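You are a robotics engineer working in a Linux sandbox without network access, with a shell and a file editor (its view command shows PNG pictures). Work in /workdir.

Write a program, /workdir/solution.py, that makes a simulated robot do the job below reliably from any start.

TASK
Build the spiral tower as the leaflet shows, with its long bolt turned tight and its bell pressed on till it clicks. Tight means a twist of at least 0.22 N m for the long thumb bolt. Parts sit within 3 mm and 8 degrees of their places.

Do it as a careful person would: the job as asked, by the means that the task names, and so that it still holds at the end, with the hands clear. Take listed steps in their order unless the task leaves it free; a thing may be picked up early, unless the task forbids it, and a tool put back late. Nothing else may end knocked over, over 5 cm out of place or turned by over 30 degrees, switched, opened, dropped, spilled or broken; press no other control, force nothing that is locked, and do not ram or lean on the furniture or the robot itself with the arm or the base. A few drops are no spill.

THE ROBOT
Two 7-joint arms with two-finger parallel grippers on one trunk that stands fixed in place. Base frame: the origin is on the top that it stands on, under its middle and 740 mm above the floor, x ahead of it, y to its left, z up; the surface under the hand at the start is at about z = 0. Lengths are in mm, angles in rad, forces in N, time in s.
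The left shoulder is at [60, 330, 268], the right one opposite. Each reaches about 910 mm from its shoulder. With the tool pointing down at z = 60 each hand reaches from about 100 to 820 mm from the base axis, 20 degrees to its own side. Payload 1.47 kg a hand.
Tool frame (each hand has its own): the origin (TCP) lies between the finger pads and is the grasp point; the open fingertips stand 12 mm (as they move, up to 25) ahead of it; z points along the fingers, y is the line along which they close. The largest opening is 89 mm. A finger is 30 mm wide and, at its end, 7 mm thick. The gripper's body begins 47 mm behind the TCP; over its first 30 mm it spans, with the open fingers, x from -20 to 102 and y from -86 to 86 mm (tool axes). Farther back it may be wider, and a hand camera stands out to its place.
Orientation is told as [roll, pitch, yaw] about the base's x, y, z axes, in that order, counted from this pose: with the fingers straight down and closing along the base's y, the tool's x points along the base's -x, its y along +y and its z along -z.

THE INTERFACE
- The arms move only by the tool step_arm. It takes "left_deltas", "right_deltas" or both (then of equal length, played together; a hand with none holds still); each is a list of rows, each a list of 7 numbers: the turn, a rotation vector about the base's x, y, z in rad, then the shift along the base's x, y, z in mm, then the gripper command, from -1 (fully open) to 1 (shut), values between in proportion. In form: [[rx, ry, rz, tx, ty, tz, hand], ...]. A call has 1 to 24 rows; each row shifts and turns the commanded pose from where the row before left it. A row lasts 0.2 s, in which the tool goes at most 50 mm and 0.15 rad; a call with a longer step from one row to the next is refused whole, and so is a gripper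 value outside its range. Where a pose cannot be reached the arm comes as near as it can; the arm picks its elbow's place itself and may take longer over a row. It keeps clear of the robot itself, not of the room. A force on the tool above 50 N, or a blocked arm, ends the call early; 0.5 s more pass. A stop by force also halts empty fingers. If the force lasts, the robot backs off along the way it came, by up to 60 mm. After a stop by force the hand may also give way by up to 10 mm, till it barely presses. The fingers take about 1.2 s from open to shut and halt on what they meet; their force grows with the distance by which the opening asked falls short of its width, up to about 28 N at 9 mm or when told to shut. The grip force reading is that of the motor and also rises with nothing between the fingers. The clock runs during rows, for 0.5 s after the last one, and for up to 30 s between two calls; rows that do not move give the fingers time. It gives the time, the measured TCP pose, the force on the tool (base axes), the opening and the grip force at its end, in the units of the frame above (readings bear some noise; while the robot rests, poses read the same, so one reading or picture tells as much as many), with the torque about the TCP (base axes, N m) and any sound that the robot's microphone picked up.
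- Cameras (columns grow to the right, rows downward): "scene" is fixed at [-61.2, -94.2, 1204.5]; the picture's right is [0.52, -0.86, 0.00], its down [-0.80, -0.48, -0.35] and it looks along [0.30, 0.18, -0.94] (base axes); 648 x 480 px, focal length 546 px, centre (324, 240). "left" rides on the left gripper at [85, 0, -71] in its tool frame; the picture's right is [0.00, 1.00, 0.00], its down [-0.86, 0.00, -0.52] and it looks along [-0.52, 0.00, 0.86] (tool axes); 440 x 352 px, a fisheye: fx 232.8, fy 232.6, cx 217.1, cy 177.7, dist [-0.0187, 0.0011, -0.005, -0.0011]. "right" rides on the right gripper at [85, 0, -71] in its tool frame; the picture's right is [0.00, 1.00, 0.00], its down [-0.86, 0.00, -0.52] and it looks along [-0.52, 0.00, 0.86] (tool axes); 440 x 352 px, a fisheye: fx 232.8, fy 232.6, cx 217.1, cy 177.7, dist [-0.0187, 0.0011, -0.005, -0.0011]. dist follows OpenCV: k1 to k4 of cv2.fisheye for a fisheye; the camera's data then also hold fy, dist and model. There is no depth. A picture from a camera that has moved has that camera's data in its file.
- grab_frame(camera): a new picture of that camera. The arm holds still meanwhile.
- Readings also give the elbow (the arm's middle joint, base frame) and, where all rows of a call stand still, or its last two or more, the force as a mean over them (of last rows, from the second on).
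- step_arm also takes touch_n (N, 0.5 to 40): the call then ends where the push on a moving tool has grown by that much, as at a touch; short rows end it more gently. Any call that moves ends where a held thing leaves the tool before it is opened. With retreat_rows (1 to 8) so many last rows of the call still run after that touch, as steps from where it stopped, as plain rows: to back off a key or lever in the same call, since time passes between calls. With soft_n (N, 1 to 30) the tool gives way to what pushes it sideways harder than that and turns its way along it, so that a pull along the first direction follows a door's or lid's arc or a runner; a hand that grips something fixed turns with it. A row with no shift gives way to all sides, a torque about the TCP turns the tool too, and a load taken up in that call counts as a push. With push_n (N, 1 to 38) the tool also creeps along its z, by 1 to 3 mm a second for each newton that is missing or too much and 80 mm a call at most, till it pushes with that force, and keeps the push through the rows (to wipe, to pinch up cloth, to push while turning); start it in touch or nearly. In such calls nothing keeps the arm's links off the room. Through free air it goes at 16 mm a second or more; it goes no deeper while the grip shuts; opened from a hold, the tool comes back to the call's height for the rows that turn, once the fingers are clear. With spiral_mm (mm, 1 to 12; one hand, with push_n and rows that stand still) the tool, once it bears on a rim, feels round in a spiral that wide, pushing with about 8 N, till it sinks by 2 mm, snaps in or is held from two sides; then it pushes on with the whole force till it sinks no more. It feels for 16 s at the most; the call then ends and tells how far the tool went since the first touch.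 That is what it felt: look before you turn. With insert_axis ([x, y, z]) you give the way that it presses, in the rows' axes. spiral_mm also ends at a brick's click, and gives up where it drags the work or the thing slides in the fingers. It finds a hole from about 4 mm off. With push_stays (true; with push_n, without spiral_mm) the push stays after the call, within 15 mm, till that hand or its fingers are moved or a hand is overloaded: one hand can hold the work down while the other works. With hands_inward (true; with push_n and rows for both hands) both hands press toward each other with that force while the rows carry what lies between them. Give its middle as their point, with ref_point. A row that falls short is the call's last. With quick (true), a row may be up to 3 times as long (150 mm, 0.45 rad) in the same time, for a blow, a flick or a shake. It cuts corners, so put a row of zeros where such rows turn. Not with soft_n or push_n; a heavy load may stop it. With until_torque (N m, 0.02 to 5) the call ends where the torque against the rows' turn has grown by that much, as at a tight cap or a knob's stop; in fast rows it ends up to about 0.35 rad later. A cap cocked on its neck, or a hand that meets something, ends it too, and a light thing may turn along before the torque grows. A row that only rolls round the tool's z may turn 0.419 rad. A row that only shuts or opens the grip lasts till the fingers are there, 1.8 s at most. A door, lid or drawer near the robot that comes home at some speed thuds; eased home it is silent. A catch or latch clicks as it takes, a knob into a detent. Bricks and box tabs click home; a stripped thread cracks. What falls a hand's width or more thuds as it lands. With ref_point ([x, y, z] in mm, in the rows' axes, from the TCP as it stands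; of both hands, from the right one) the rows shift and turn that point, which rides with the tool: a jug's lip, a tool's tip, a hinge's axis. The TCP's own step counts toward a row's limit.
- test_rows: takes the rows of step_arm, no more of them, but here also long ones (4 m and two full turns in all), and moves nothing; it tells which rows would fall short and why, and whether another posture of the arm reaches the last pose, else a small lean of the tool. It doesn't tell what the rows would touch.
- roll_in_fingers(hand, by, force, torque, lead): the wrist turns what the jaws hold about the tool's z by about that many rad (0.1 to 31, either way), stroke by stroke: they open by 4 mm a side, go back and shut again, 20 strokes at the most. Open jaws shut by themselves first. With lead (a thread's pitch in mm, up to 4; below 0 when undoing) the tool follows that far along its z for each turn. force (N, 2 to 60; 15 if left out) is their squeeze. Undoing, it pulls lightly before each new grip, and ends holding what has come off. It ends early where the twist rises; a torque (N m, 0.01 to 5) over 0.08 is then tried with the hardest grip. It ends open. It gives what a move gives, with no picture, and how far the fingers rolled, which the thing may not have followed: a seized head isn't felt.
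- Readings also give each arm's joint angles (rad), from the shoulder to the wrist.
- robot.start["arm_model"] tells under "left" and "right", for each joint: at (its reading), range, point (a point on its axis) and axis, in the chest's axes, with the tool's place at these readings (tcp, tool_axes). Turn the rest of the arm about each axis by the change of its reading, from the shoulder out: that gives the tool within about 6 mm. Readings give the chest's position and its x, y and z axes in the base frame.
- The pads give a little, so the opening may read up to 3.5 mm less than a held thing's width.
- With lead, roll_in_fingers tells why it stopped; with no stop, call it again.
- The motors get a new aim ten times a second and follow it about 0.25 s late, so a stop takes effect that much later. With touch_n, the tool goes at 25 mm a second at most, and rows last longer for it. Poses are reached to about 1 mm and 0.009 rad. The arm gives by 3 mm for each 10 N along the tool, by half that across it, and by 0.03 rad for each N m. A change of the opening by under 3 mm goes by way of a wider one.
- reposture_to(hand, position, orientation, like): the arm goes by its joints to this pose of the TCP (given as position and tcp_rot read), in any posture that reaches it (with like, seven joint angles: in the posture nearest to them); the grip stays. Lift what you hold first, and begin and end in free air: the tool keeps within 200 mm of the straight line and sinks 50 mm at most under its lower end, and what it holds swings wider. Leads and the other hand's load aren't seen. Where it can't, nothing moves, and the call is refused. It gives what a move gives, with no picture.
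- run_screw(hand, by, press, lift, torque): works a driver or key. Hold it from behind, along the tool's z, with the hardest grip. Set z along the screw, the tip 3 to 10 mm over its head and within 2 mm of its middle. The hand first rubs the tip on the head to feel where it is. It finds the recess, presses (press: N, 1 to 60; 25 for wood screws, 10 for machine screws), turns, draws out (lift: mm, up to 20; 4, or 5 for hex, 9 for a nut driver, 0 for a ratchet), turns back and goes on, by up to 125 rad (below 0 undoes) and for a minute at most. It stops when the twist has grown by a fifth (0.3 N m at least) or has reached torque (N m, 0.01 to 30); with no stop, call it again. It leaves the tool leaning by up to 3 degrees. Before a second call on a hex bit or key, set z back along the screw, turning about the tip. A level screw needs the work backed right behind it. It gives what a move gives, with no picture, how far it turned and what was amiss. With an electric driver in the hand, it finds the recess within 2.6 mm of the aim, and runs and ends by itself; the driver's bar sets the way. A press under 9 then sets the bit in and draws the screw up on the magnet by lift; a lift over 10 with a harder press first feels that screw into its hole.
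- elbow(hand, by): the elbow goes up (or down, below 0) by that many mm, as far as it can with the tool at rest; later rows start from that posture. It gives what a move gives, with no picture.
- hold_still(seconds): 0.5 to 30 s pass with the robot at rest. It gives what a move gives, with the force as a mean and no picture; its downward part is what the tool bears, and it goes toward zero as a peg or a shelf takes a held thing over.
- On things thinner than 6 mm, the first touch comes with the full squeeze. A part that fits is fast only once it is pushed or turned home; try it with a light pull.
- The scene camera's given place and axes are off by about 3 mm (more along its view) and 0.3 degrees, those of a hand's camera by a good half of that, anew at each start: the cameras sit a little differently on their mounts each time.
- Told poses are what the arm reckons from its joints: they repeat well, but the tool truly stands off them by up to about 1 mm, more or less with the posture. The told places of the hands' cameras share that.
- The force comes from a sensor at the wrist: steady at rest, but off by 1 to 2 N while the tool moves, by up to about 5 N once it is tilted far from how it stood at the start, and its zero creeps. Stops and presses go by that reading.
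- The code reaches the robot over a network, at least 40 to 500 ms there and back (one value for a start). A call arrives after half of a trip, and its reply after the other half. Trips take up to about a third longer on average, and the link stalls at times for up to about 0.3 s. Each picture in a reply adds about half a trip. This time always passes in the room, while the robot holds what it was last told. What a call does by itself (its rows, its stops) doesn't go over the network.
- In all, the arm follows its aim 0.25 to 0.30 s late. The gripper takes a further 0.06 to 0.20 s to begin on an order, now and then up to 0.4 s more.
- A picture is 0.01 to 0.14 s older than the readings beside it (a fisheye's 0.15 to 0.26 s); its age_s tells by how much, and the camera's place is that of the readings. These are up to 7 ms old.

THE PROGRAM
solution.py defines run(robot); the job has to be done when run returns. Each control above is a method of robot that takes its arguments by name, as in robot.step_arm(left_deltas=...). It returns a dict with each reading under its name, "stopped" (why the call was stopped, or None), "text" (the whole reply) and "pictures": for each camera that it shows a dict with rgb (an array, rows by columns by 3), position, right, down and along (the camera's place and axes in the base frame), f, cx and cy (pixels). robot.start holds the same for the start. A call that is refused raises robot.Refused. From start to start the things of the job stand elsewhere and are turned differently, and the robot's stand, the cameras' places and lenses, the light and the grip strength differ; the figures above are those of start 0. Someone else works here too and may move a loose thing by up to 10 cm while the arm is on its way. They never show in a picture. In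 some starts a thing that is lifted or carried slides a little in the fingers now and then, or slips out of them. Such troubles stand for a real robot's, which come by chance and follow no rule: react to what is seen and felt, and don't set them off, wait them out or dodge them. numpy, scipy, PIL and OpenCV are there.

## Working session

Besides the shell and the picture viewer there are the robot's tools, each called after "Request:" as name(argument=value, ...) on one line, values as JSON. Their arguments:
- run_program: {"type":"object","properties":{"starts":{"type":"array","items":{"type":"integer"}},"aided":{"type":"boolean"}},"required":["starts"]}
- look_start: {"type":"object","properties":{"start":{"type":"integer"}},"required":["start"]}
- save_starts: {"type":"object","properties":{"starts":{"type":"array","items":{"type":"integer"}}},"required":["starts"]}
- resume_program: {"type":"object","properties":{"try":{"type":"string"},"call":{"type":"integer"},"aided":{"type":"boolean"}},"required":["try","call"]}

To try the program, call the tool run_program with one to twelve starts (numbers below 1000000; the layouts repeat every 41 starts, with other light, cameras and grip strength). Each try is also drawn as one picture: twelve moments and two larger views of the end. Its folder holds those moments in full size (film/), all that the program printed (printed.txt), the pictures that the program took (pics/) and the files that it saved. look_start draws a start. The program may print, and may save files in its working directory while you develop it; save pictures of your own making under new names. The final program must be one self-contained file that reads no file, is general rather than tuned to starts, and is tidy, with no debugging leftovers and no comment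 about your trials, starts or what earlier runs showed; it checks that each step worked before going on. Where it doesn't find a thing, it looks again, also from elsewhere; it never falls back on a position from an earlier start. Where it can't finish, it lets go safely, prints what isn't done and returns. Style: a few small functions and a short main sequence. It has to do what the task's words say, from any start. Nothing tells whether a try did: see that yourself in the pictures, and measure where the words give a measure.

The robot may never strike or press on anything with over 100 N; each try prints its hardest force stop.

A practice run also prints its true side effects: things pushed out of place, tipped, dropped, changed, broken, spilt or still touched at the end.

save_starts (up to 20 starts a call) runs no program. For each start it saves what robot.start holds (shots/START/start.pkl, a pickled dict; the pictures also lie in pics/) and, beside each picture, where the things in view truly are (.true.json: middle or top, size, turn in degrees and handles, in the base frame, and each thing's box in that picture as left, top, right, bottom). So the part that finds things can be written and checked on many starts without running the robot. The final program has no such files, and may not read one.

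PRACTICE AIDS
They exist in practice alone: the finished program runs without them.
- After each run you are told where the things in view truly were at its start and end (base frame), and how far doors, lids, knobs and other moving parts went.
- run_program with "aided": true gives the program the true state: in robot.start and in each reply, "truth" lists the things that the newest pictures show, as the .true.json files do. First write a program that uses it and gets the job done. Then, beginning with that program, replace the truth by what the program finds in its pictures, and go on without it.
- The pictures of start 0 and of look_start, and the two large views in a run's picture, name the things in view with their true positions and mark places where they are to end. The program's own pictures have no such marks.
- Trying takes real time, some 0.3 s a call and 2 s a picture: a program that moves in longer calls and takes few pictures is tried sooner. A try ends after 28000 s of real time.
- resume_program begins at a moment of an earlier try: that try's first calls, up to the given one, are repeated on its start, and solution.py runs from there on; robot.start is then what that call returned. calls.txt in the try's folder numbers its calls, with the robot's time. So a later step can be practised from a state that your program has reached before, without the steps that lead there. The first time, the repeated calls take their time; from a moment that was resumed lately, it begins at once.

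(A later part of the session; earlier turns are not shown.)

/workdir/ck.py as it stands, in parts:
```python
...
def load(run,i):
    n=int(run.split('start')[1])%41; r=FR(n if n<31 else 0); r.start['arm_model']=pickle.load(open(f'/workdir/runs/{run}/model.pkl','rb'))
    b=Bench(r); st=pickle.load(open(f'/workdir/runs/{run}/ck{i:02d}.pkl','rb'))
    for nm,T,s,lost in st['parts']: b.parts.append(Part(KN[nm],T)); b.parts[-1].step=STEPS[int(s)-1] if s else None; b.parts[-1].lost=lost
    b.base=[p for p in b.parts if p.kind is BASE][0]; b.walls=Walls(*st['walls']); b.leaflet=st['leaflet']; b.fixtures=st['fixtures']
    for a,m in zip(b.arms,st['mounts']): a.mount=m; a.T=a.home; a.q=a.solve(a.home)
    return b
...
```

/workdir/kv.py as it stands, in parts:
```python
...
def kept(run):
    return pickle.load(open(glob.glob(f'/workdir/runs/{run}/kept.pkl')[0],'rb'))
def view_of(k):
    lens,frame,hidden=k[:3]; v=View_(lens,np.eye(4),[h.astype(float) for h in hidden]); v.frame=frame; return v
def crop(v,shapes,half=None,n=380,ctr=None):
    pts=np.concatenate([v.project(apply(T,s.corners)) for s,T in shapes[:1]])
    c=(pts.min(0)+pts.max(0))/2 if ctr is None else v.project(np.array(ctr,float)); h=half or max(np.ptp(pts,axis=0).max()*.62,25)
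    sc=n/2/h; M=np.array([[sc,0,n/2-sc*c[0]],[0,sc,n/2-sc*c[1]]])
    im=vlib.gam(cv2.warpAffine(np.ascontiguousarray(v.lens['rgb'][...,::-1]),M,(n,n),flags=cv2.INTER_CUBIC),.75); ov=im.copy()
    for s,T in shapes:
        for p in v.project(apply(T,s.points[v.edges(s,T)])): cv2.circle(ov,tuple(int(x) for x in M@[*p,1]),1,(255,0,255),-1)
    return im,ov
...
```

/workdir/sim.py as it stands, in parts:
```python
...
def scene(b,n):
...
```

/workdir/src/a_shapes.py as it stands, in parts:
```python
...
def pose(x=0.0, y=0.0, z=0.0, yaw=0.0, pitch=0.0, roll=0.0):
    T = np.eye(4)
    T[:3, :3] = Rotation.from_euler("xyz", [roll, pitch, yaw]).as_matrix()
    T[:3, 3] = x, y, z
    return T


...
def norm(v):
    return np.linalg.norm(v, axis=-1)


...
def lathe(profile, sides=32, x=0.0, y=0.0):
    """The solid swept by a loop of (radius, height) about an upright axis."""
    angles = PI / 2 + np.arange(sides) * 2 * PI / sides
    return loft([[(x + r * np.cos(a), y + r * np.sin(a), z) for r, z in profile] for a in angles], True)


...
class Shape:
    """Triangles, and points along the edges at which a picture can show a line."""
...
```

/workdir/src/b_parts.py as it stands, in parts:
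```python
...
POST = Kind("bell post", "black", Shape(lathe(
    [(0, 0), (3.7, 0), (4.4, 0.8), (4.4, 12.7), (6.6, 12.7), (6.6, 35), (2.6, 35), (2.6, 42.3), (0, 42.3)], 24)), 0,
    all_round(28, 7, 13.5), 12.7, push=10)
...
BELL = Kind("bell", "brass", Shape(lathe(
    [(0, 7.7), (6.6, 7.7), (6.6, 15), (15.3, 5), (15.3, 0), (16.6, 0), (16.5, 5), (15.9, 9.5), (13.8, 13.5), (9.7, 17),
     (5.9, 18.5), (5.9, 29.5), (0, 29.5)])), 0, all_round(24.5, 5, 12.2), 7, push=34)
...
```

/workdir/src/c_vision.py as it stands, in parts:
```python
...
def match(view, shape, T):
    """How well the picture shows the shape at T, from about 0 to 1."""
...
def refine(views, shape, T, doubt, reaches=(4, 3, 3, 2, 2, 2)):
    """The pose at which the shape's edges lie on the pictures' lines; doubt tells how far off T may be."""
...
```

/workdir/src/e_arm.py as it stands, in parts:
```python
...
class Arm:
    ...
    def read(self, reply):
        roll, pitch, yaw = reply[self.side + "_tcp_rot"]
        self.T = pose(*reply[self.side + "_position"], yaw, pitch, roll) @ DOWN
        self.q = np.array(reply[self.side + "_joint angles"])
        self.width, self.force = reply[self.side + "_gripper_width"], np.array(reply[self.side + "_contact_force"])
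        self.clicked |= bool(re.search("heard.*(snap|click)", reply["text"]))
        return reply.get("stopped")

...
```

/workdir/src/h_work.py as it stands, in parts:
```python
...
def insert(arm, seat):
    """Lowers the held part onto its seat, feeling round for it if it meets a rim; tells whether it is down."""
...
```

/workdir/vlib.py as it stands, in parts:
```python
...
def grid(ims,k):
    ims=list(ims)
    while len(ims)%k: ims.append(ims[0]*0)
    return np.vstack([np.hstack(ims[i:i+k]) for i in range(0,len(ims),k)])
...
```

```bash
cd /workdir; N=20 ./tr 023_start15;  N=20 ./tr 023_start16; grep -n -B14 -A3 "bolt does not go" runs/023_start15/log.txt | cut -c1-170; grep -n -B4 "collar has slid" runs/023_start1[56]/log.txt | cut -c14-170
```

```text
-- 023_start15
  s4 184 291s the fingers missed the white ramp
  s5 262 485s INJECTED green ramp at [350.  93.  76.] tilt 0.1
  s11 506 930s the brass collar has slid in the fingers
  s12 605 1071s the thumb bolt does not go in
  s15 719 1393s spiral [ 0.03 -0.8  -0.49 -0.   -0.01 -0.  ]
-- 023_start16
  s2 104 171s REFUSED reposture_to it found no way there; nothing moved
  s11 400 556s the brass collar has slid in the fingers
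  s12 456 631s INJECTED thumb bolt at [ 357. -537.  124.] tilt 0.8
  s15 579 996s INJECTED funnel at [318. -78. 198.] tilt 0.6
  s16 667 1140s INJECTED bell at [ 342. -274.  126.] tilt 0.6
244-577 1036/2218 gripped 34.0
245-579 1037/2221 locate thumb bolt [0.68 0.64 0.66 0.62] [ 286.24 -101.28    2.35] [-1.09  2.19 -0.    0.    0.   -0.02] #95
246-583 1044/2233 in hand 34.0 0.64 [-0.8  -0.46 -0.45 -0.    0.01  0.02] #96
247-583 1044/2233 base 0.66 112 [-1.63 -0.29  0.24]
248-583 1044/2233 aim 0.56 113 [-0.91  0.46  0.01] #97
249-588 1051/2254 insert stopped in row 12 (left hand): the force on the tool changed [ -0.62  -1.07 131.68  -0.01   0.     0.  ] [-0.4 -0.1  0.8]
250-591 1053/2261 in hand 33.6 0.6 [-0.87 -0.5  -0.27 -0.01 -0.    0.04] #98
251-591 1053/2261 base 0.67 133 [-0.11  0.35 -0.08]
252-591 1053/2261 aim 0.38 129 [-0.68  0.17 -0.  ] #99
253-596 1061/2277 insert stopped in row 12 (left hand): the force on the tool changed [ -0.32  -0.91 131.23  -0.     0.     0.  ] [-0.5  0.5  0.6]
254-599 1063/2285 in hand 33.6 0.59 [ 1.01 -0.79  0.07 -0.   -0.    0.02] #100
255-599 1063/2285 base 0.67 125 [ 0.03 -0.2  -0.04]
256-599 1063/2285 aim 0.4 118 [-0.85  0.15 -0.  ] #101
257-604 1070/2301 insert stopped in row 12 (left hand): the force on the tool changed [ -0.15  -0.92 131.52  -0.01  -0.    -0.  ] [-0.6  0.2  0.7]
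258:605 1071/2305 TROUBLE the thumb bolt does not go in
259-610 1079/2318 in hand 33.2 0.75 [ 0.24  0.76  0.13 -0.02 -0.02 -0.01] #102
260-612 1084/2325 lay stopped in row 7 (left hand): the force on the too [ 0.22 -0.13  1.93 -0.   -0.    0.  ]
261-614 1086/2329 plan left 6.41 True 33 [ 11.84   0.   161.39] [-0.71  0.   -0.71] [ 333.28 -206.5    19.13] 1.0
t15/log.txt-210-500 924/2049 gripped 26.8
t15/log.txt-211-502 925/2052 locate brass collar [0.77 0.73 0.75 0.71] [  99.63 -615.     -0.01] [-0.47  0.14 -0.    0.   -0.    0.  ] #81
t15/log.txt-212-506 930/2062 in hand 26.8 0.48 [ 0.18 -0.26 -0.79  0.03  0.03  0.  ] #82
t15/log.txt-213-506 930/2062 slid 0.58 [-7.42  0.11  8.47 -0.   -0.1  -0.  ] #83
t15/log.txt:214:506 930/2062 TROUBLE the brass collar has slid in the fingers

t16/log.txt-181-394 550/973 gripped 26.0
t16/log.txt-182-396 551/976 locate brass collar [0.56 0.53 0.55 0.51] [ 267.22 -472.8    -0.  ] [-0.01 -0.34  0.   -0.   -0.   -0.01] #62
t16/log.txt-183-400 556/985 in hand 26.0 0.4 [ 0.01 -0.03 -0.2   0.01  0.   -0.  ] #63
t16/log.txt-184-400 556/985 slid 0.51 [-9.95  0.47  9.93 -0.   -0.17 -0.  ] #64
t16/log.txt:185:400 556/985 TROUBLE the brass collar has slid in the fingers
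```

```bash
cd /workdir; cat kk.py; sed -n 215,243p runs/023_start15/log.txt | cut -c1-170;  sed -n 261,285p runs/023_start15/log.txt | cut -c1-170; python kk.py 023_start15:82,83,96,97,99,101 023_start16:63,64
```

```text
import sys; sys.path.insert(0,'/workdir')
from kv import *
ims=[]
for a in sys.argv[1:]:
    run,idx=a.split(':'); K=kept(run)
    for i in idx.split(','):
        raw=i.endswith('r'); i=int(i.rstrip('r')); im=crop(view_of(K[i]),[(KN[K[i][3]].shape,K[i][4])],n=330)[0 if raw else 1]
        cv2.putText(im,f'{run[-2:]}:{i}',(5,15),0,.5,(0,255,255)); ims.append(im)
cv2.imwrite('/workdir/tmp/k.png',vlib.grid(ims,4))
511 938/2073 in hand 26.8 0.63 [-0.16  0.01  0.78  0.   -0.01  0.  ] #84
513 943/2080 lay None [ 0.83 -0.14 -0.7   0.    0.   -0.  ]
515 945/2084 plan left 3.05 True 26.3 [ 0.    0.   25.84] [ 0.  0. -1.] [ 335.36 -205.17  152.14] 1.0
520 955/2097 locate brass collar [0.67 0.63 0.65 0.62] [377.06 -22.49  -0.  ] [-2.94  5.51 -0.   -0.    0.    0.01] #85
520 955/2098 plan left 3.05 True 26.3 [ 0.    0.   25.84] [-0.  0. -1.] [ 335.36 -205.17  152.14] 1.0
523 960/2104 locate brass collar [0.72 0.68 0.7  0.66] [376.87 -21.92  -0.  ] [-0.19  0.57 -0.    0.   -0.    0.  ] #86
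523 960/2105 plan left 2.57 True 26.3 [-4.33  2.5  25.84] [-0. -0. -1.] [ 335.36 -205.17  152.14] 1.0
530 969/2113 down None [ 0.02 -0.34  0.26 -0.   -0.   -0.  ] [-0.4 -0.5  0.2]
531 971/2115 gripped 26.4
533 972/2118 locate brass collar [0.64 0.62 0.6  0.59] [376.23 -20.37   0.  ] [-0.64  1.55  0.   -0.   -0.    0.  ] #87
537 976/2127 in hand 25.2 0.62 [-0.12  0.19 -0.47 -0.01  0.01  0.  ] #88
537 976/2127 base 0.74 375 [ 0.66 -0.8   0.15]
537 976/2127 aim 0.66 242 [-0.08  0.52  0.81] #89
540 980/2135 insert None [-0.67  0.02 -1.2  -0.   -0.   -0.  ] [ 0.  -0.7  0.6]
544 984/2143 base 0.74 369 [-0.3  -0.13  0.02]
544 984/2143 after [0.61 0.33 0.25] 0.61 [ 0.03 -0.06 -1.27  0.01 -0.01  0.  ] #90
544 984/2143 === step 12 thumb bolt
544 984/2144 plan right 2.16 False 33 [ 14.43   0.   152.26] [-1.   -0.   -0.09] [ 285.57 -103.85    2.36] 0.09
549 992/2153 locate thumb bolt [0.73 0.69 0.72 0.67] [ 213.12 -404.94    6.35] [ 3.64  1.09 -0.    0.    0.   -0.01] #91
549 992/2155 plan right 1.52 False 33 [ 14.43   0.   152.26] [-1.   -0.   -0.09] [ 285.01 -102.71    2.36] 0.09
555 1001/2165 down None [ 0.03 -0.13 -0.72  0.    0.    0.  ] [ 0.1 -0.3  0.3]
556 1002/2166 gripped 33.6
558 1003/2169 locate thumb bolt [0.63 0.59 0.61 0.58] [ 210.93 -405.27    6.38] [-2.19 -0.33  0.03  0.    0.    0.02] #92
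563 1011/2184 in hand 33.6 0.66 [-1.21  0.7   0.06 -0.01  0.   -0.01] #93
565 1016/2192 lay stopped in row 6 (right hand): the force on the to [ 0.3  -0.15 -0.68  0.   -0.    0.  ]
567 1019/2196 plan left 4.46 True 33 [ 15.12   0.   161.68] [-0.71  0.   -0.71] [ 335.01 -206.27   19.13] 1.0
572 1028/2208 locate thumb bolt [0.61 0.6  0.6  0.58] [ 287.33 -103.46    2.36] [ 2.32 -0.75  0.   -0.   -0.    0.  ] #94
572 1028/2208 plan left 3.83 True 33 [ 15.45  -0.   161.71] [-0.71  0.   -0.71] [ 335.01 -206.27   19.13] 1.0
576 1035/2215 down None [-0.2  -0.23 -0.14 -0.    0.01 -0.  ] [-0.7 -0.7  0.4]
614 1086/2329 plan left 6.41 True 33 [ 11.84   0.   161.39] [-0.71  0.   -0.71] [ 333.28 -206.5    19.13] 1.0
619 1091/2336 locate thumb bolt [0.63 0.58 0.62 0.56] [254.57 -96.71   2.36] [ 1.16 -2.15  0.   -0.    0.    0.03] #103
619 1091/2337 plan left 5.8 True 33 [ 11.84  -0.   161.39] [-0.71  0.   -0.71] [ 333.28 -206.5    19.13] 1.0
626 1100/2349 down None [-1.31  0.44 -0.31  0.    0.   -0.01] [-0.8 -0.7  0. ]
627 1102/2350 gripped 34.0
629 1103/2353 locate thumb bolt [0.68 0.61 0.67 0.59] [253.29 -94.3    2.36] [-1.29  2.4  -0.    0.   -0.   -0.02] #104
633 1109/2360 in hand 34.0 0.61 [-1.29 -0.01 -0.48 -0.    0.01  0.02] #105
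633 1109/2360 base 0.65 110 [ 0.08 -0.08  0.22]
633 1109/2360 aim 0.3 108 [-0.43 -0.4  -0.01] #106
638 1116/2371 insert stopped in row 12 (left hand): the force on the tool changed [ -0.25  -0.76 131.5   -0.     0.    -0.  ] [-1.   0.2  0.4]
641 1118/2375 in hand 34.0 0.64 [-0.06 -0.17 -0.21  0.    0.01  0.01] #107
641 1118/2375 base 0.65 107 [ 0.17 -0.07 -0.16]
641 1118/2375 aim 0.37 98 [-1.19 -0.04 -0.  ] #108
646 1126/2384 insert stopped in row 12 (left hand): the force on the tool changed [ -0.08  -0.91 131.28  -0.     0.    -0.  ] [-1.  -0.1  0.3]
649 1128/2389 in hand 34.0 0.62 [-0.51  0.57  0.14  0.    0.    0.03] #109
649 1128/2389 base 0.67 122 [-0.38  0.11 -0.06]
649 1128/2389 aim 0.32 103 [-0.83  0.13 -0.  ] #110
656 1145/2463 insert stopped in row 19 (left hand): the force on the tool changed [ 2.56  1.38  5.77  0.   -0.    0.  ] [1.1 1.6 0.7]
660 1148/2468 base 0.74 169 [ 0.48  1.47 -0.52]
660 1148/2469 after [0.03 0.1  0.13] 0.52 [0.12 0.07 5.85 0.   0.   0.89] #111
660 1148/2469 === step 13 tighten
665 1156/2480 base 0.75 328 [ 0.68 -0.    0.04]
667 1227/2634   > roll_in_fingers ['head pan, tilt: [-0.297, 1.044]', 'fingers rolled: 19.373', 'strokes: 7']
668 1290/2794   > roll_in_fingers ['head pan, tilt: [-0.297, 1.044]', 'fingers rolled: 15.708', 'strokes: 6']
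669 1325/2885   > roll_in_fingers ['head pan, tilt: [-0.297, 1.044]', 'fingers rolled: 3.176', 'strokes: 4', 'stopped: the twist at the wrist rose to the torque asked for
```

View /workdir/tmp/k.png

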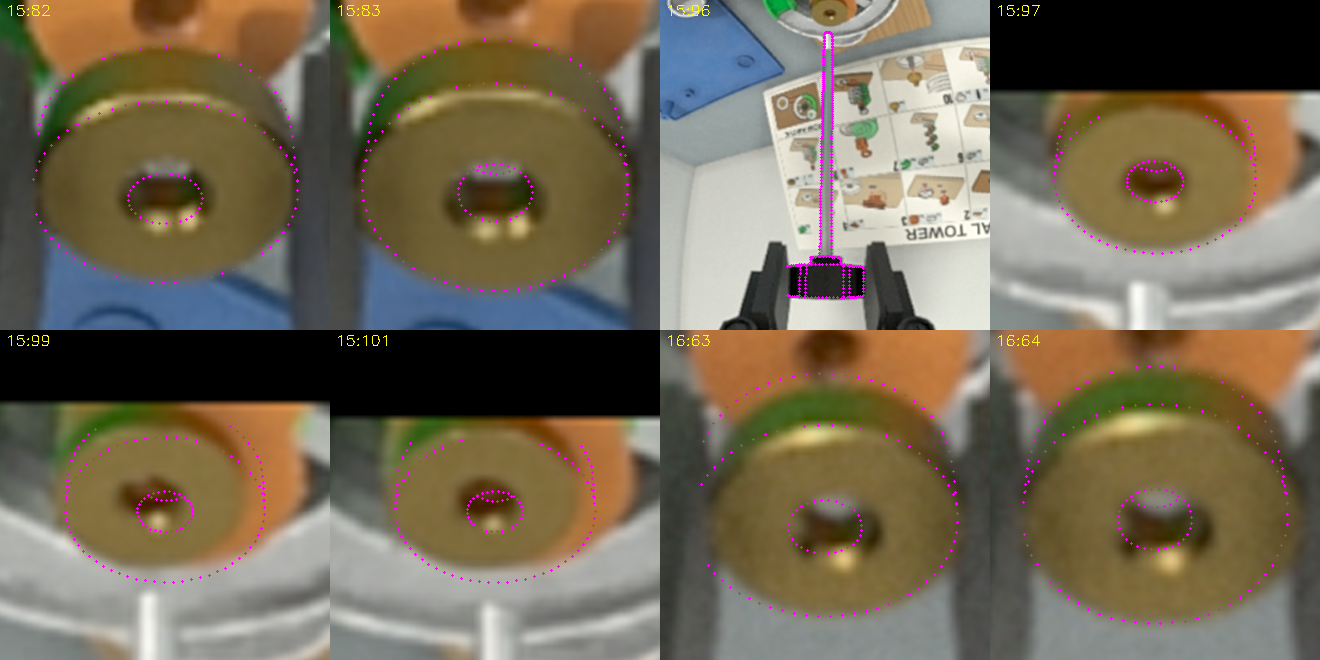

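```bash
cd /workdir; for f in runs/0{19,20,21,22,23}_*/log.txt; do awk -v f=${f:5:11} '/ in hand /{h=$6} $3=="slid"{print f, $1, h, $4, $5,$6,$7,$8,$9,$10,$11}' $f; done | head -40; grep -h -A3 '"brass collar"' shots/0/pics/*scene.true.json | head -3; python - <<'E'
import json,glob
for t in json.load(open(glob.glob('/workdir/shots/0/pics/*scene.true.json')[0])):
    pass
E
grep -n -B8 -A12 "fingers missed the white" runs/023_start15/log.txt | cut -c1-150
```

```text
019_start0/ 590 0.44 0.51 [-3.61 0.07 6.69 -0. 0.09 0. ]
019_start1/ 597 0.5 0.51 [-1.36 -0.13 1.51 -0. -0.01 0. ]
019_start1/ 642 0.42 0.51 [-4.83 0.21 8.98 0.01 0.09 -0. ]
019_start3/ 146 0.49 0.49 [ 0.23 0.07 -0.24 -0. -0. -0.01]
019_start3/ 415 0.54 0.58 [-6.27 0.58 6.87 0.01 -0.08 0. ]
019_start3/ 506 0.42 0.41 [ 1.42 -0.12 -1.65 0.01 0. -0.
019_start5/ 404 0.44 0.46 [-4.29 0.04 6.63 0. -0.03 -0. ]
019_start8/ 440 0.52 0.54 [-0.95 0.14 1.56 0. 0.07 -0. ]
019_start8/ 498 0.54 0.57 [-7.62 -0.58 6.8 0. -0.06 -0. ]
020_start11 215 0.61 0.61 [ 0.54 0.71 0.84 0.01 0. -0.
020_start2/ 504 0.25 0.33 [-4.46 0.44 3.62 0.01 -0.17 -0. ]
020_start2/ 760 0.45 0.53 [-3.6 0.46 3.56 0.01 0.06 -0. ]
023_start12 274 0.27 0.27 [ 0.91 0.1 -1.04 -0.01 -0. -0.
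023_start12 435 0.38 0.63 [ 4.22 -0.5 -1.08 0.01 0.04 0.02]
023_start13 116 0.48 0.68 [ 3.21 0.18 1.51 -0. 0.01 0.
023_start13 510 0.42 0.48 [-9.85 0.04 10.44 0. -0.18 0. ]
023_start13 593 0.46 0.57 [-9.69 0.48 57.16 0.01 -0.62 0.01] #91
023_start13 599 0.44 0.44 [ 0.47 -0.28 23.77 0. -0.18 -0.
023_start15 506 0.48 0.58 [-7.42 0.11 8.47 -0. -0.1 -0. ]
023_start15 746 0.43 0.5 [-4.59 0.03 4.85 0. -0.06 -0. ]
023_start16 400 0.4 0.51 [-9.95 0.47 9.93 -0. -0.17 -0. ]
023_start16 429 0.45 0.5 [-4.38 0.26 4.92 -0. 0.01 0. ]
023_start16 510 0.53 0.56 [-10.13 -0.35 9.71 -0.01 -0.06 -0.01] #83
023_start16 644 0.47 0.46 [-2.65 -0.08 1.68 0. -0.02 0. ]
023_start16 703 0.44 0.49 [-4.96 -0.02 8.78 -0. 0.09 0. ]
023_start17 506 0.49 0.54 [-9.57 -0.08 8.7 -0. -0.18 -0. ]
023_start18 145 0.42 0.53 [-0.11 -0.08 3.12 -0. -0.08 0.01] #16
{"time_s": 0.0, "things": [{"name": "spiral tower base", "centre": [236.0, 54.0, 14.0], "size": [224.0, 156.0, 28.0], "yaw": 2.0, "tilt": 0, "foot_top_z": [0.0, 28.0], "box": [283, 234, 389, 349]}, {"name": "foot drum", "centre": [446.0, 33.0, 15.0], "size": [39.0, 40.0, 30.0], "yaw": 114.0, "tilt": 0, "foot_top_z": [0.0, 30.0], "box": [381, 211, 399, 230]}, {"name": "catch cup", "centre": [177.0, -363.0, 8.0], "size": [69.0, 69.0, 15.0], "yaw": -159.0, "tilt": 0, "foot_top_z": [0.0, 15.0]}, {"name": "run-out chute", "centre": [384.0, -149.0, 21.0], "size": [65.0, 21.0, 34.0], "yaw": 174.0, "tilt": 0, "foot_top_z": [4.0, 38.0], "box": [437, 263, 461, 293]}, {"name": "spiral ramp", "centre": [168.0, 222.0, 11.0], "size": [73.0, 111.0, 22.0], "yaw": -31.0, "tilt": 0, "foot_top_z": [0.0, 22.0], "box": [241, 254, 276, 299]}, {"name": "spiral ramp", "centre": [349.0, 421.0, 15.0], "size": [73.0, 111.0, 22.0], "yaw": -1.0, "tilt": 0, "foot_top_z": [4.0, 26.0],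 "box": [212, 159, 254, 193]}, {"name": "spiral ramp", "centre": [538.0, -342.0, 12.0], "size": [73.0, 111.0, 22.0], "yaw": 100.0, "tilt": 2, "foot_top_z": [-1.0, 25.0], "box": [535, 243, 571, 287]}, {"name": "spiral ramp", "centre": [454.0, 285.0, 15.0], "size": [73.0, 111.0, 22.0], "yaw": 1.0, "tilt": 0, "foot_top_z": [4.0, 26.0], "box": [282, 152, 324, 185]}, {"name": "spiral ramp", "centre": [445.0, 426.0, 15.0], "size": [73.0, 111.0, 22.0], "yaw": 4.0, "tilt": 0, "foot_top_z": [4.0, 26.0], "box": [237, 148, 274, 161]}, {"name": "spiral ramp", "centre": [182.0, 453.0, 14.0], "size": [73.0, 111.0, 22.0], "yaw": -115.0, "tilt": 4, "foot_top_z": [0.0, 27.0], "box": [166, 208, 204, 240]}, {"name": "spiral ramp", "centre": [357.0, 279.0, 15.0], "size": [73.0, 111.0, 22.0], "yaw": 0.0, "tilt": 0, "foot_top_z": [4.0, 26.0], "box": [262, 183, 305, 217]}, {"name": "funnel bracket", "centre": [356.0, -210.0, 15.0], "size": [55.0, 72.0, 22.0], "yaw": 82.0, "tilt": 0, "foot_top_z": [4.0, 26.0], "box": [458, 286, 476, 320]}, {"name": "brass collar", "centre": [531.0, -256.0, 4.0], "size": [27.0, 27.0, 8.0], "yaw": -66.0, "tilt": 0, "foot_top_z": [0.0, 8.0], "box": [510, 246, 522, 257]}, {"name": "ball funnel", "centre": [376.0, -73.0, 16.0], "size": [49.0, 47.0, 32.0], "yaw": 91.0, "tilt": 0, "foot_top_z": [0.0, 32.0], "box": [406, 254, 428, 275]}, {"name": "bell post", "centre": [266.0, -105.0, 22.0], "size": [14.0, 14.0, 43.0], "yaw": 102.0, "tilt": 0, "foot_top_z": [0.0, 43.0], "box": [403, 309, 410, 317]}, {"name": "long thumb bolt", "centre": [521.0, -474.0, 14.0], "size": [34.0, 29.0, 158.0], "yaw": 12.0, "tilt": 89, "foot_top_z": [-2.0, 30.0], "box": [570, 290, 593, 298]}]}
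73-173 274/466 after [0.73 0.46 0.27] 0.73 [0.55 0.31 0.92 0.   0.   0.01] #22
74-173 274/466 === step 4 white ramp
75-173 274/468 plan right 2.52 True 73.2 [-17.46  -8.13  19.57] [-0. -0. -1.] [ 335.1  -205.44   58.13] 1.0
76-177 280/477 locate white ramp [0.72 0.68 0.71 0.66] [451.02  88.04   4.01] [0.65 1.9  0.01 0.   0.   0.01] #23
77-177 280/478 plan right 1.87 True 73.2 [-17.46  -8.13  19.57] [-0.  0. -1.] [ 335.1  -205.44   58.13] 1.0
78-181 288/487 down None [ 0.32  0.39 -0.09 -0.    0.    0.  ] [-0.1  0.   0.6]
79-182 290/492 gripped 28.4
80-184 291/497 locate white ramp [ 0.03 -0.03  0.01 -0.05] [450.61  87.52   4.  ] [-0.4  -0.52 -0.01 -0.   -0.    0.07] #24
81:184 291/497 TROUBLE the fingers missed the white ramp
82-191 303/522 white [('white r', 411, 127, 10, 55), ('white r', 411, 127, 14, 54), ('white r', 401, 98, 39, 11), ('white r', 394, 103, 39, 9), ('whit
83-200 325/663 examine white ramp 16 0.73 935 [412.6  128.18  15.27] [0. 0. 1.] #25
84-200 325/663 examine white ramp 16 0.71 888 [412.6  128.18  15.27] [0. 0. 1.] #26
85-200 325/663 examine white ramp 16 0.71 882 [412.6  128.18  15.27] [0. 0. 1.] #27
86-200 325/664 plan left 3.22 True 22 [-0.   -0.   37.23] [ 0.  0. -1.] [ 335.1  -205.44   58.13] 1.0
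87-204 359/696 locate white ramp [0.75 0.7  0.74 0.68] [430.48 132.19   4.  ] [-0.34  0.15 -0.22  0.   -0.   -0.01] #28
88-204 359/697 plan left 2.51 True 22 [-0.   -0.   37.17] [-0.  0. -1.] [ 335.1  -205.44   58.13] 1.0
89-209 368/706 down None [ 0.31 -0.09 -0.87 -0.   -0.    0.  ] [-0.4  0.   0.8]
90-210 370/708 gripped 22.0
91-212 371/713 locate white ramp [0.7  0.64 0.68 0.63] [430.26 132.49   4.05] [-0.22  0.31  0.04  0.    0.    0.01] #29
92-216 378/729 in hand 22.0 0.67 [ 0.36  0.44  1.51  0.01 -0.01 -0.  ] #30
93-216 378/729 base 0.72 290 [ 0.72 -0.17  0.18]
```

```bash
cd /workdir; cat > tmp/u2.py <<'E'
import sys; sys.path.insert(0,'/workdir')
from kv import *
import os
V=[]
for run in sorted(d.split('/')[-1] for d in glob.glob('/workdir/runs/0[12][93]_start*')):
    if not os.path.exists(f'/workdir/runs/{run}/kept.pkl'): continue
    K=kept(run); L=open(f'/workdir/runs/{run}/log.txt').read().split('\n')
    for l in L:
        if (' in hand ' in l or ' locate ' in l) and '#' in l:
            k=K[int(l.split('#')[1])]
            if k[3]=='brass collar': V.append((' in hand ' in l,view_of(k),k[4]))
print(len(V))
for name,prof in dict(plain=[(3.7,0),(13.3,0),(13.3,8),(3.7,8)],low=[(3.7,0.7),(13.3,0.7),(13.3,8),(3.7,8)],low2=[(4.3,1.2),(13.3,1.2),(13.3,8),(4.3,8)],bore=[(4.4,0),(13.3,0),(13.3,8),(4.4,8)],
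    ch=[(3.7,0),(12.6,0),(13.3,.7),(13.3,7.3),(12.6,8),(3.7,8)],taper=[(4.3,0),(12.5,0),(13.3,8),(4.3,8)],taper2=[(4.3,.6),(12.7,.6),(13.3,7.7),(4.3,7.7)],small=[(4.3,.5),(13,.5),(13,7.6),(4.3,7.6)]).items():
    S=Shape(lathe(prof)); out={True:[],False:[]}
    for held,v,T in V:
        A=refine([v],S,T,[.4,.4,2,.02,.02,.03],(6,5,4,3,2,2,2)); ray=(T[:3,3]-v.eye)/norm(T[:3,3]-v.eye)
        ms=[match(v,S,refine([v],S,pose(*ray*d)@A,[.4,.4,2,.02,.02,.03],(3,2,2))) for d in (-6,6,12)]
        out[held].append([match(v,S,A),*ms])
    print(name,np.mean(out[True],0),'max gain',np.round(np.max([max(o[1:])-o[0] for o in out[True]]),2),np.mean(out[False],0))
E
OMP_NUM_THREADS=1 python tmp/u2.py
```

```text
63
plain [0.53 0.47 0.55 0.51] max gain 0.05 [0.7  0.66 0.71 0.68]
low [0.55 0.5  0.56 0.5 ] max gain 0.05 [0.7  0.67 0.71 0.68]
low2 [0.58 0.54 0.58 0.52] max gain 0.05 [0.7  0.67 0.7  0.68]
bore [0.57 0.51 0.59 0.54] max gain 0.07 [0.7  0.66 0.71 0.69]
ch [0.58 0.53 0.59 0.49] max gain 0.03 [0.74 0.72 0.74 0.7 ]
taper [0.58 0.54 0.58 0.51] max gain 0.05 [0.71 0.68 0.71 0.68]
taper2 [0.58 0.55 0.57 0.5 ] max gain 0.04 [0.7  0.68 0.7  0.67]
small [0.59 0.56 0.58 0.5 ] max gain 0.04 [0.71 0.69 0.7  0.66]
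```

```bash
cd /workdir; python - <<'E'
import re
s=open('tmp/u2.py').read()
i=s.index('for name,prof in dict('); j=s.index('.items():')
s=s[:i]+'''def P(c,b,r=13.3,bore=3.7): return [(bore+b,0),(r-c,0),(r,c),(r,8-c),(r-c,8),(bore+b,8)]+([(bore,8-b),(bore,b)] if b else [])
for name,prof in dict(a=P(.7,0,bore=4.3),b=P(1,0,bore=4.3),c=P(1,.9),d=P(1.3,1.2,13.4,3.3),e=P(1,0,13.5,4.4),f=P(.7,1.2,13.3,3.3))'''+s[j:]
open('tmp/u2.py','w').write(s)
E
OMP_NUM_THREADS=1 python tmp/u2.py
```

```text
63
a [0.6  0.56 0.61 0.52] max gain 0.04 [0.74 0.72 0.74 0.71]
b [0.6  0.57 0.6  0.5 ] max gain 0.03 [0.73 0.72 0.72 0.69]
c [0.58 0.56 0.57 0.5 ] max gain 0.03 [0.73 0.72 0.72 0.69]
d [0.56 0.54 0.55 0.47] max gain 0.03 [0.72 0.71 0.71 0.67]
e [0.6  0.56 0.6  0.53] max gain 0.05 [0.73 0.71 0.73 0.7 ]
f [0.57 0.54 0.57 0.51] max gain 0.03 [0.74 0.72 0.73 0.71]
```

```bash
cd /workdir; grep -h "bell post" runs/0{19,20,23}_*/log.txt | grep -v '===' | awk '{print $3,$4,$5,$6,$7,$8,$9,$10,$11,$12,$13,$NF}' | cut -c1-110 | head -50; grep -c . runs/023_start17/log.txt; grep -l "left the tool" runs/*/log.txt | while read f; do awk -v f=$f '/=== step/{s=$6" "$7} /TROUBLE.*left the tool|TROUBLE.*slipped/{printf "%s:%s; ", substr(f,6,11), s}' $f; done
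```

```text
locate bell post [0.59 0.54 0.57 0.52] [ 265.5 -104.9 0. #78
locate bell post [0.57 0.53 0.55 0.51] [ 264.59 -104.71 0. #79
locate bell post [-0.08 -0.1 -0.09 -0.12] [ 551.57 -484.36 -0. #78
examine bell post 10 0.42 146 [ 584.39 -496.79 6.58] [ #79
examine bell post 10 0.49 145 [ 584.39 -496.79 6.58] [ #80
examine bell post 10 0.48 149 [ 584.39 -496.79 6.58] [ #81
locate bell post [0.56 0.52 0.55 0.51] [ 564.58 -491.19 8.14] #82
locate bell post [0.37 0.33 0.36 0.31] [ 563.12 -489.21 8.14] #83
examine bell post 10 0.41 147 [382.18 -1.6 10.85] [ 0.96 #85
examine bell post 10 0.54 146 [382.18 -1.6 10.85] [ 0.96 #86
examine bell post 10 0.46 147 [382.18 -1.6 10.85] [ 0.96 #87
locate bell post [0.6 0.57 0.59 0.56] [362.17 4.53 11.12] [ #88
locate bell post [0.41 0.38 0.4 0.36] [361.62 4.4 11.12] [-0.54 #89
locate bell post [0.6 0.56 0.59 0.54] [379.7 -0.34 4. ] #91
locate bell post [0.42 0.37 0.41 0.36] [380.09 -0.28 4. ] #92
locate bell post [0.59 0.54 0.57 0.52] [ 579.73 -486.54 0. #76
locate bell post [0.49 0.44 0.48 0.43] [ 579.56 -486.31 0. #77
locate bell post [0.56 0.51 0.55 0.5 ] [379.74 -0.61 4. #79
locate bell post [0.59 0.54 0.57 0.52] [379.95 -1.12 4. ] #80
locate bell post [0.51 0.48 0.5 0.47] [ 350.76 -349.51 -0. #95
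locate bell post [0.51 0.45 0.49 0.43] [ 350.54 -349.94 -0. #96
locate bell post [0.54 0.49 0.53 0.48] [430.83 -61.67 -0. ] #87
locate bell post [0.58 0.53 0.56 0.51] [430.59 -61.48 -0. ] #88
locate bell post [0.52 0.47 0.5 0.45] [ 447.29 -464.63 -0. #146
locate bell post [0.43 0.37 0.41 0.36] [ 447.15 -464.8 -0. #147
locate bell post [0.43 0.38 0.42 0.36] [ 522.3 -212.4 -0. #103
locate bell post [0.39 0.35 0.38 0.33] [ 521.96 -212.36 0. #104
locate bell post [0.58 0.52 0.56 0.51] [ 252.72 -693.21 0. #113
locate bell post [0.47 0.42 0.45 0.41] [ 251.78 -692.89 0. #114
locate bell post [0.52 0.46 0.5 0.45] [ 434.54 -191.83 4. #87
locate bell post [0.45 0.44 0.44 0.42] [ 434.33 -191.1 4. #88
locate bell post [ 0.02 -0.01 0.01 -0.03] [ 440.5 -125.94 #93
examine bell post 3 0.32 140 [469.28 -11.76 22.15] [ 0.14 #94
examine bell post 3 0.14 135 [469.28 -11.76 22.15] [ 0.14 #95
examine bell post 3 0.16 135 [469.28 -11.76 22.15] [ 0.14 #96
examine bell post 3 0.14 116 [462.07 -20.46 48.4 ] [0.1 #97
examine bell post 3 0.09 124 [462.07 -20.46 48.4 ] [0.1 #98
examine bell post 3 0.24 122 [462.07 -20.46 48.4 ] [0.1 #99
examine bell post 3 0.22 109 [467.87 0.94 21.84] [ 0.22 #100
examine bell post 3 0.03 118 [467.87 0.94 21.84] [ 0.22 #101
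examine bell post 3 0.03 123 [467.87 0.94 21.84] [ 0.22 #102
examine bell post 10 0.38 147 [423.94 -82.6 5.85] [-0.02 1. #103
examine bell post 10 0.42 118 [423.94 -82.6 5.85] [-0.02 1. #104
examine bell post 10 0.33 146 [423.94 -82.6 5.85] [-0.02 1. #105
TROUBLE no grip suits the bell post     post
examine bell post 3 0.12 136 [468.08 -23.57 42.23] [-0.01 -0.54 #106
examine bell post 3 0.24 142 [468.08 -23.57 42.23] [-0.01 -0.54 #107
examine bell post 3 0.06 146 [468.08 -23.57 42.23] [-0.01 -0.54 #108
examine bell post 1 0.19 78 [303.23 -66.38 46.29] [ 0.18 #109
examine bell post 1 0.24 116 [303.23 -66.38 46.29] [ 0.18 #110
369
013_start12:green ramp; 013_start2/:green ramp; 017_start1/:thumb bolt; 017_start7/:green ramp; 019_start7/:white ramp; 019_start7/:green ramp; 020_start10:foot drum; 020_start10:green ramp; 020_start2/:funnel ; 020_start2/:bell ; 023_start12:green ramp; 023_start12:green ramp; 
```

```bash
cd /workdir; grep -H "bell post" runs/0{19,20,23}_*/log.txt | grep -E "examine|locate" | sed -E 's/runs.(.*).log.txt.*(examine|locate).*#/\1 \2 /' | head -32 | tr '\n' ';'; python kk.py 019_start1:79r,79,80r,81r,82r,83r,88r,88,91r,91,92r,92
```

```text
019_start0 locate 78;019_start0 locate 79;019_start1 locate 78;019_start1 examine 79;019_start1 examine 80;019_start1 examine 81;019_start1 locate 82;019_start1 locate 83;019_start1 examine 85;019_start1 examine 86;019_start1 examine 87;019_start1 locate 88;019_start1 locate 89;019_start1 locate 91;019_start1 locate 92;019_start3 locate 76;019_start3 locate 77;019_start3 locate 79;019_start3 locate 80;019_start5 locate 95;019_start5 locate 96;019_start8 locate 87;019_start8 locate 88;020_start2 locate 146;020_start2 locate 147;023_start13 locate 103;023_start13 locate 104;023_start15 locate 113;023_start15 locate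 114;023_start16 locate 87;023_start16 locate 88;023_start17 locate 93;
```

View /workdir/tmp/k.png

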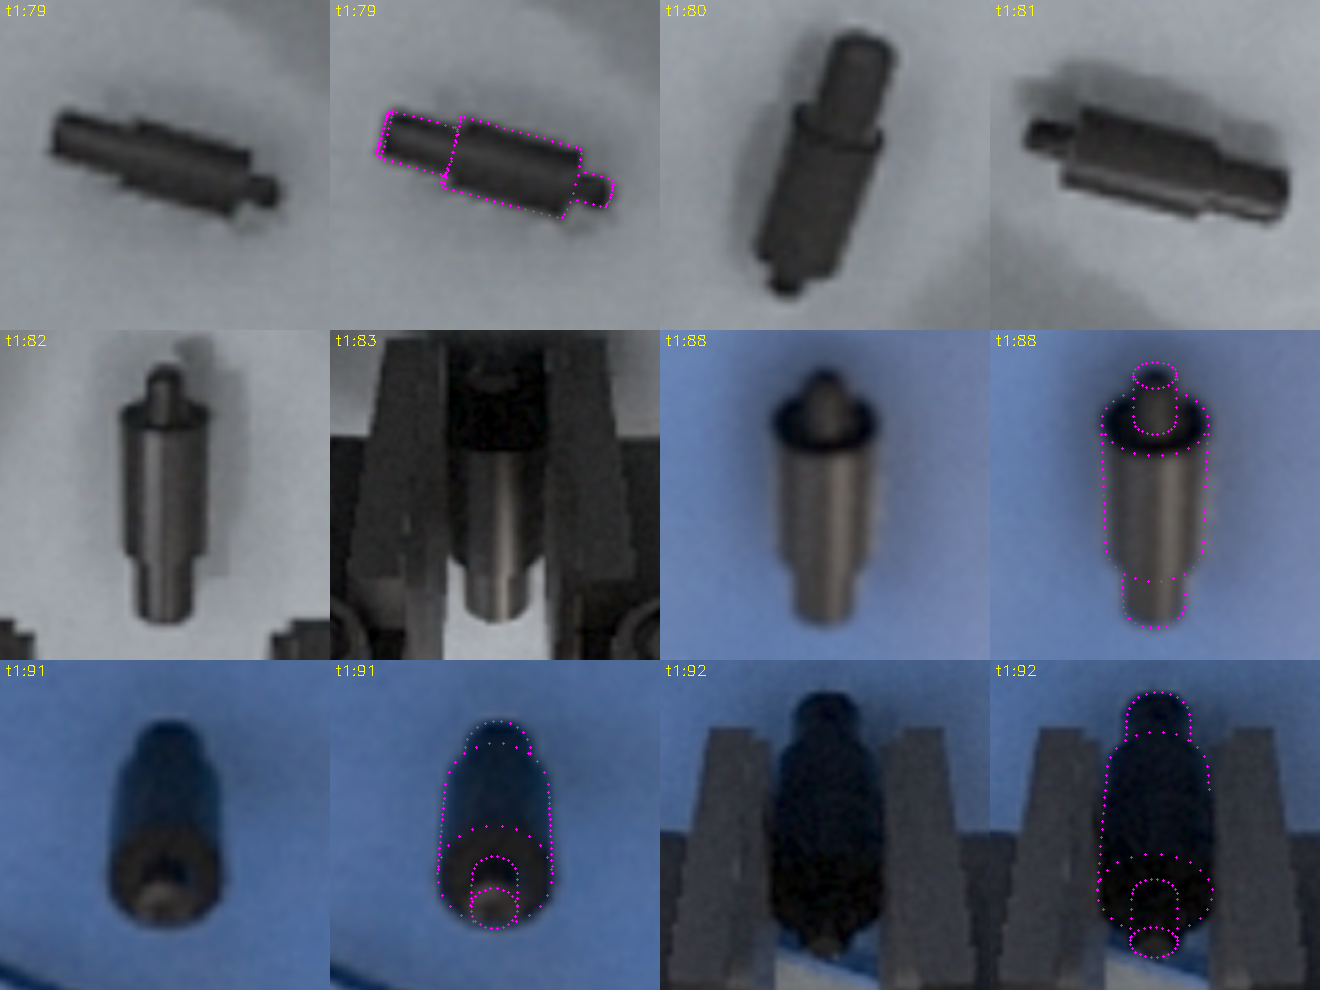

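```bash
cd /workdir; cat > tmp/u3.py <<'E'
import sys; sys.path.insert(0,'/workdir')
from kv import *
import os
V=[]
for run in sorted(d.split('/')[-1] for d in glob.glob('/workdir/runs/0[12][930]_start*')):
    if not os.path.exists(f'/workdir/runs/{run}/kept.pkl'): continue
    K=kept(run); L=open(f'/workdir/runs/{run}/log.txt').read().split('\n')
    for l in L:
        if '#' in l and l.split()[2] in('in','locate','examine','after'):
            k=K[int(l.split('#')[1])]
            if k[3]=='bell post':
                v=view_of(k)
                if match(v,POST.shape,k[4])>.26: V.append((l.split()[2],v,k[4]))
print(len(V))
body=[(0, 0), (3.7, 0), (4.4, 0.8), (4.4, 12.7), (6.6, 12.7), (6.6, 35)]
body2=[(0, 0), (3.7, 0), (4.4, 0.8), (4.4, 12.7), (6.9, 12.7), (6.9, 35)]
flat=[(2.6, 35), (2.6, 42.3), (0, 42.3)]
rnd=[(2.6, 35), (2.6, 40),(2.3,41.1),(1.4,42.1), (0, 42.5)]
ball=[(2.3, 35), (2.3, 37.5),(2.9,38.6),(3,40),(2.4,41.4),(1.3,42.3), (0, 42.6)]
for name,prof in dict(a=body+flat,b=body+rnd,c=body+ball,d=body2+rnd).items():
  for sharp in (1,0):
    S=Shape(lathe(prof,24)); S.sharp=S.sharp&bool(sharp); out={}
    for held,v,T in V:
        A=refine([v],S,T,[1,1,1,.02,.02,.03],(3,2,2,2)); out.setdefault(held,[]).append(match(v,S,A))
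    print(name,sharp,{k:(round(np.mean(o),2),round(min(o),2)) for k,o in out.items()})
E
OMP_NUM_THREADS=1 python tmp/u3.py | sed 's/np.float..//g'
```

```text
58
a 1 {'locate': ((0.51), (0.36)), 'in': ((0.52), (0.42)), 'after': ((0.48), (0.37)), 'examine': ((0.43), (0.32))}
a 0 {'locate': ((0.58), (0.41)), 'in': ((0.57), (0.42)), 'after': ((0.54), (0.45)), 'examine': ((0.57), (0.41))}
b 1 {'locate': ((0.55), (0.37)), 'in': ((0.53), (0.39)), 'after': ((0.55), (0.47)), 'examine': ((0.44), (0.32))}
b 0 {'locate': ((0.59), (0.41)), 'in': ((0.57), (0.41)), 'after': ((0.57), (0.44)), 'examine': ((0.58), (0.41))}
c 1 {'locate': ((0.54), (0.34)), 'in': ((0.52), (0.39)), 'after': ((0.52), (0.45)), 'examine': ((0.44), (0.32))}
c 0 {'locate': ((0.56), (0.36)), 'in': ((0.55), (0.4)), 'after': ((0.53), (0.43)), 'examine': ((0.57), (0.4))}
d 1 {'locate': ((0.54), (0.34)), 'in': ((0.52), (0.38)), 'after': ((0.53), (0.45)), 'examine': ((0.43), (0.32))}
d 0 {'locate': ((0.57), (0.39)), 'in': ((0.55), (0.4)), 'after': ((0.55), (0.41)), 'examine': ((0.57), (0.4))}
```

```bash
cd /workdir; python - <<'E'
s=open('tmp/u3.py').read()
i=s.index('body=[')
s=s[:i].replace("bell post","bell").replace("POST","BELL")+'''
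prof=[(0, 7.7), (6.6, 7.7), (6.6, 15), (15.3, 5), (15.3, 0), (16.6, 0), (16.5, 5), (15.9, 9.5), (13.8, 13.5), (9.7, 17), (5.9, 18.5), (5.9, 29.5), (0, 29.5)]
for sharp in (1,0):
    S=Shape(lathe(prof,32)); S.sharp=S.sharp&bool(sharp); out={}
    for held,v,T in V:
        A=refine([v],S,T,[1,1,1,.02,.02,.03],(3,2,2,2)); out.setdefault(held,[]).append(match(v,S,A))
    print(sharp,{k:(round(np.mean(o),2),round(min(o),2)) for k,o in out.items()})
ims=[x for h,v,T in V[::6][:6] for x in crop(v,[(BELL.shape,T)],n=300)]
cv2.imwrite('/workdir/tmp/k.png',vlib.grid(ims,4))
'''
open('tmp/u4.py','w').write(s)
E
OMP_NUM_THREADS=1 python tmp/u4.py | sed 's/np.float..//g'
```

```text
60
1 {'locate': ((0.65), (0.52)), 'in': ((0.52), (0.41)), 'after': ((0.57), (0.5)), 'examine': ((0.65), (0.45))}
0 {'locate': ((0.66), (0.54)), 'in': ((0.54), (0.44)), 'after': ((0.6), (0.55)), 'examine': ((0.68), (0.53))}
```

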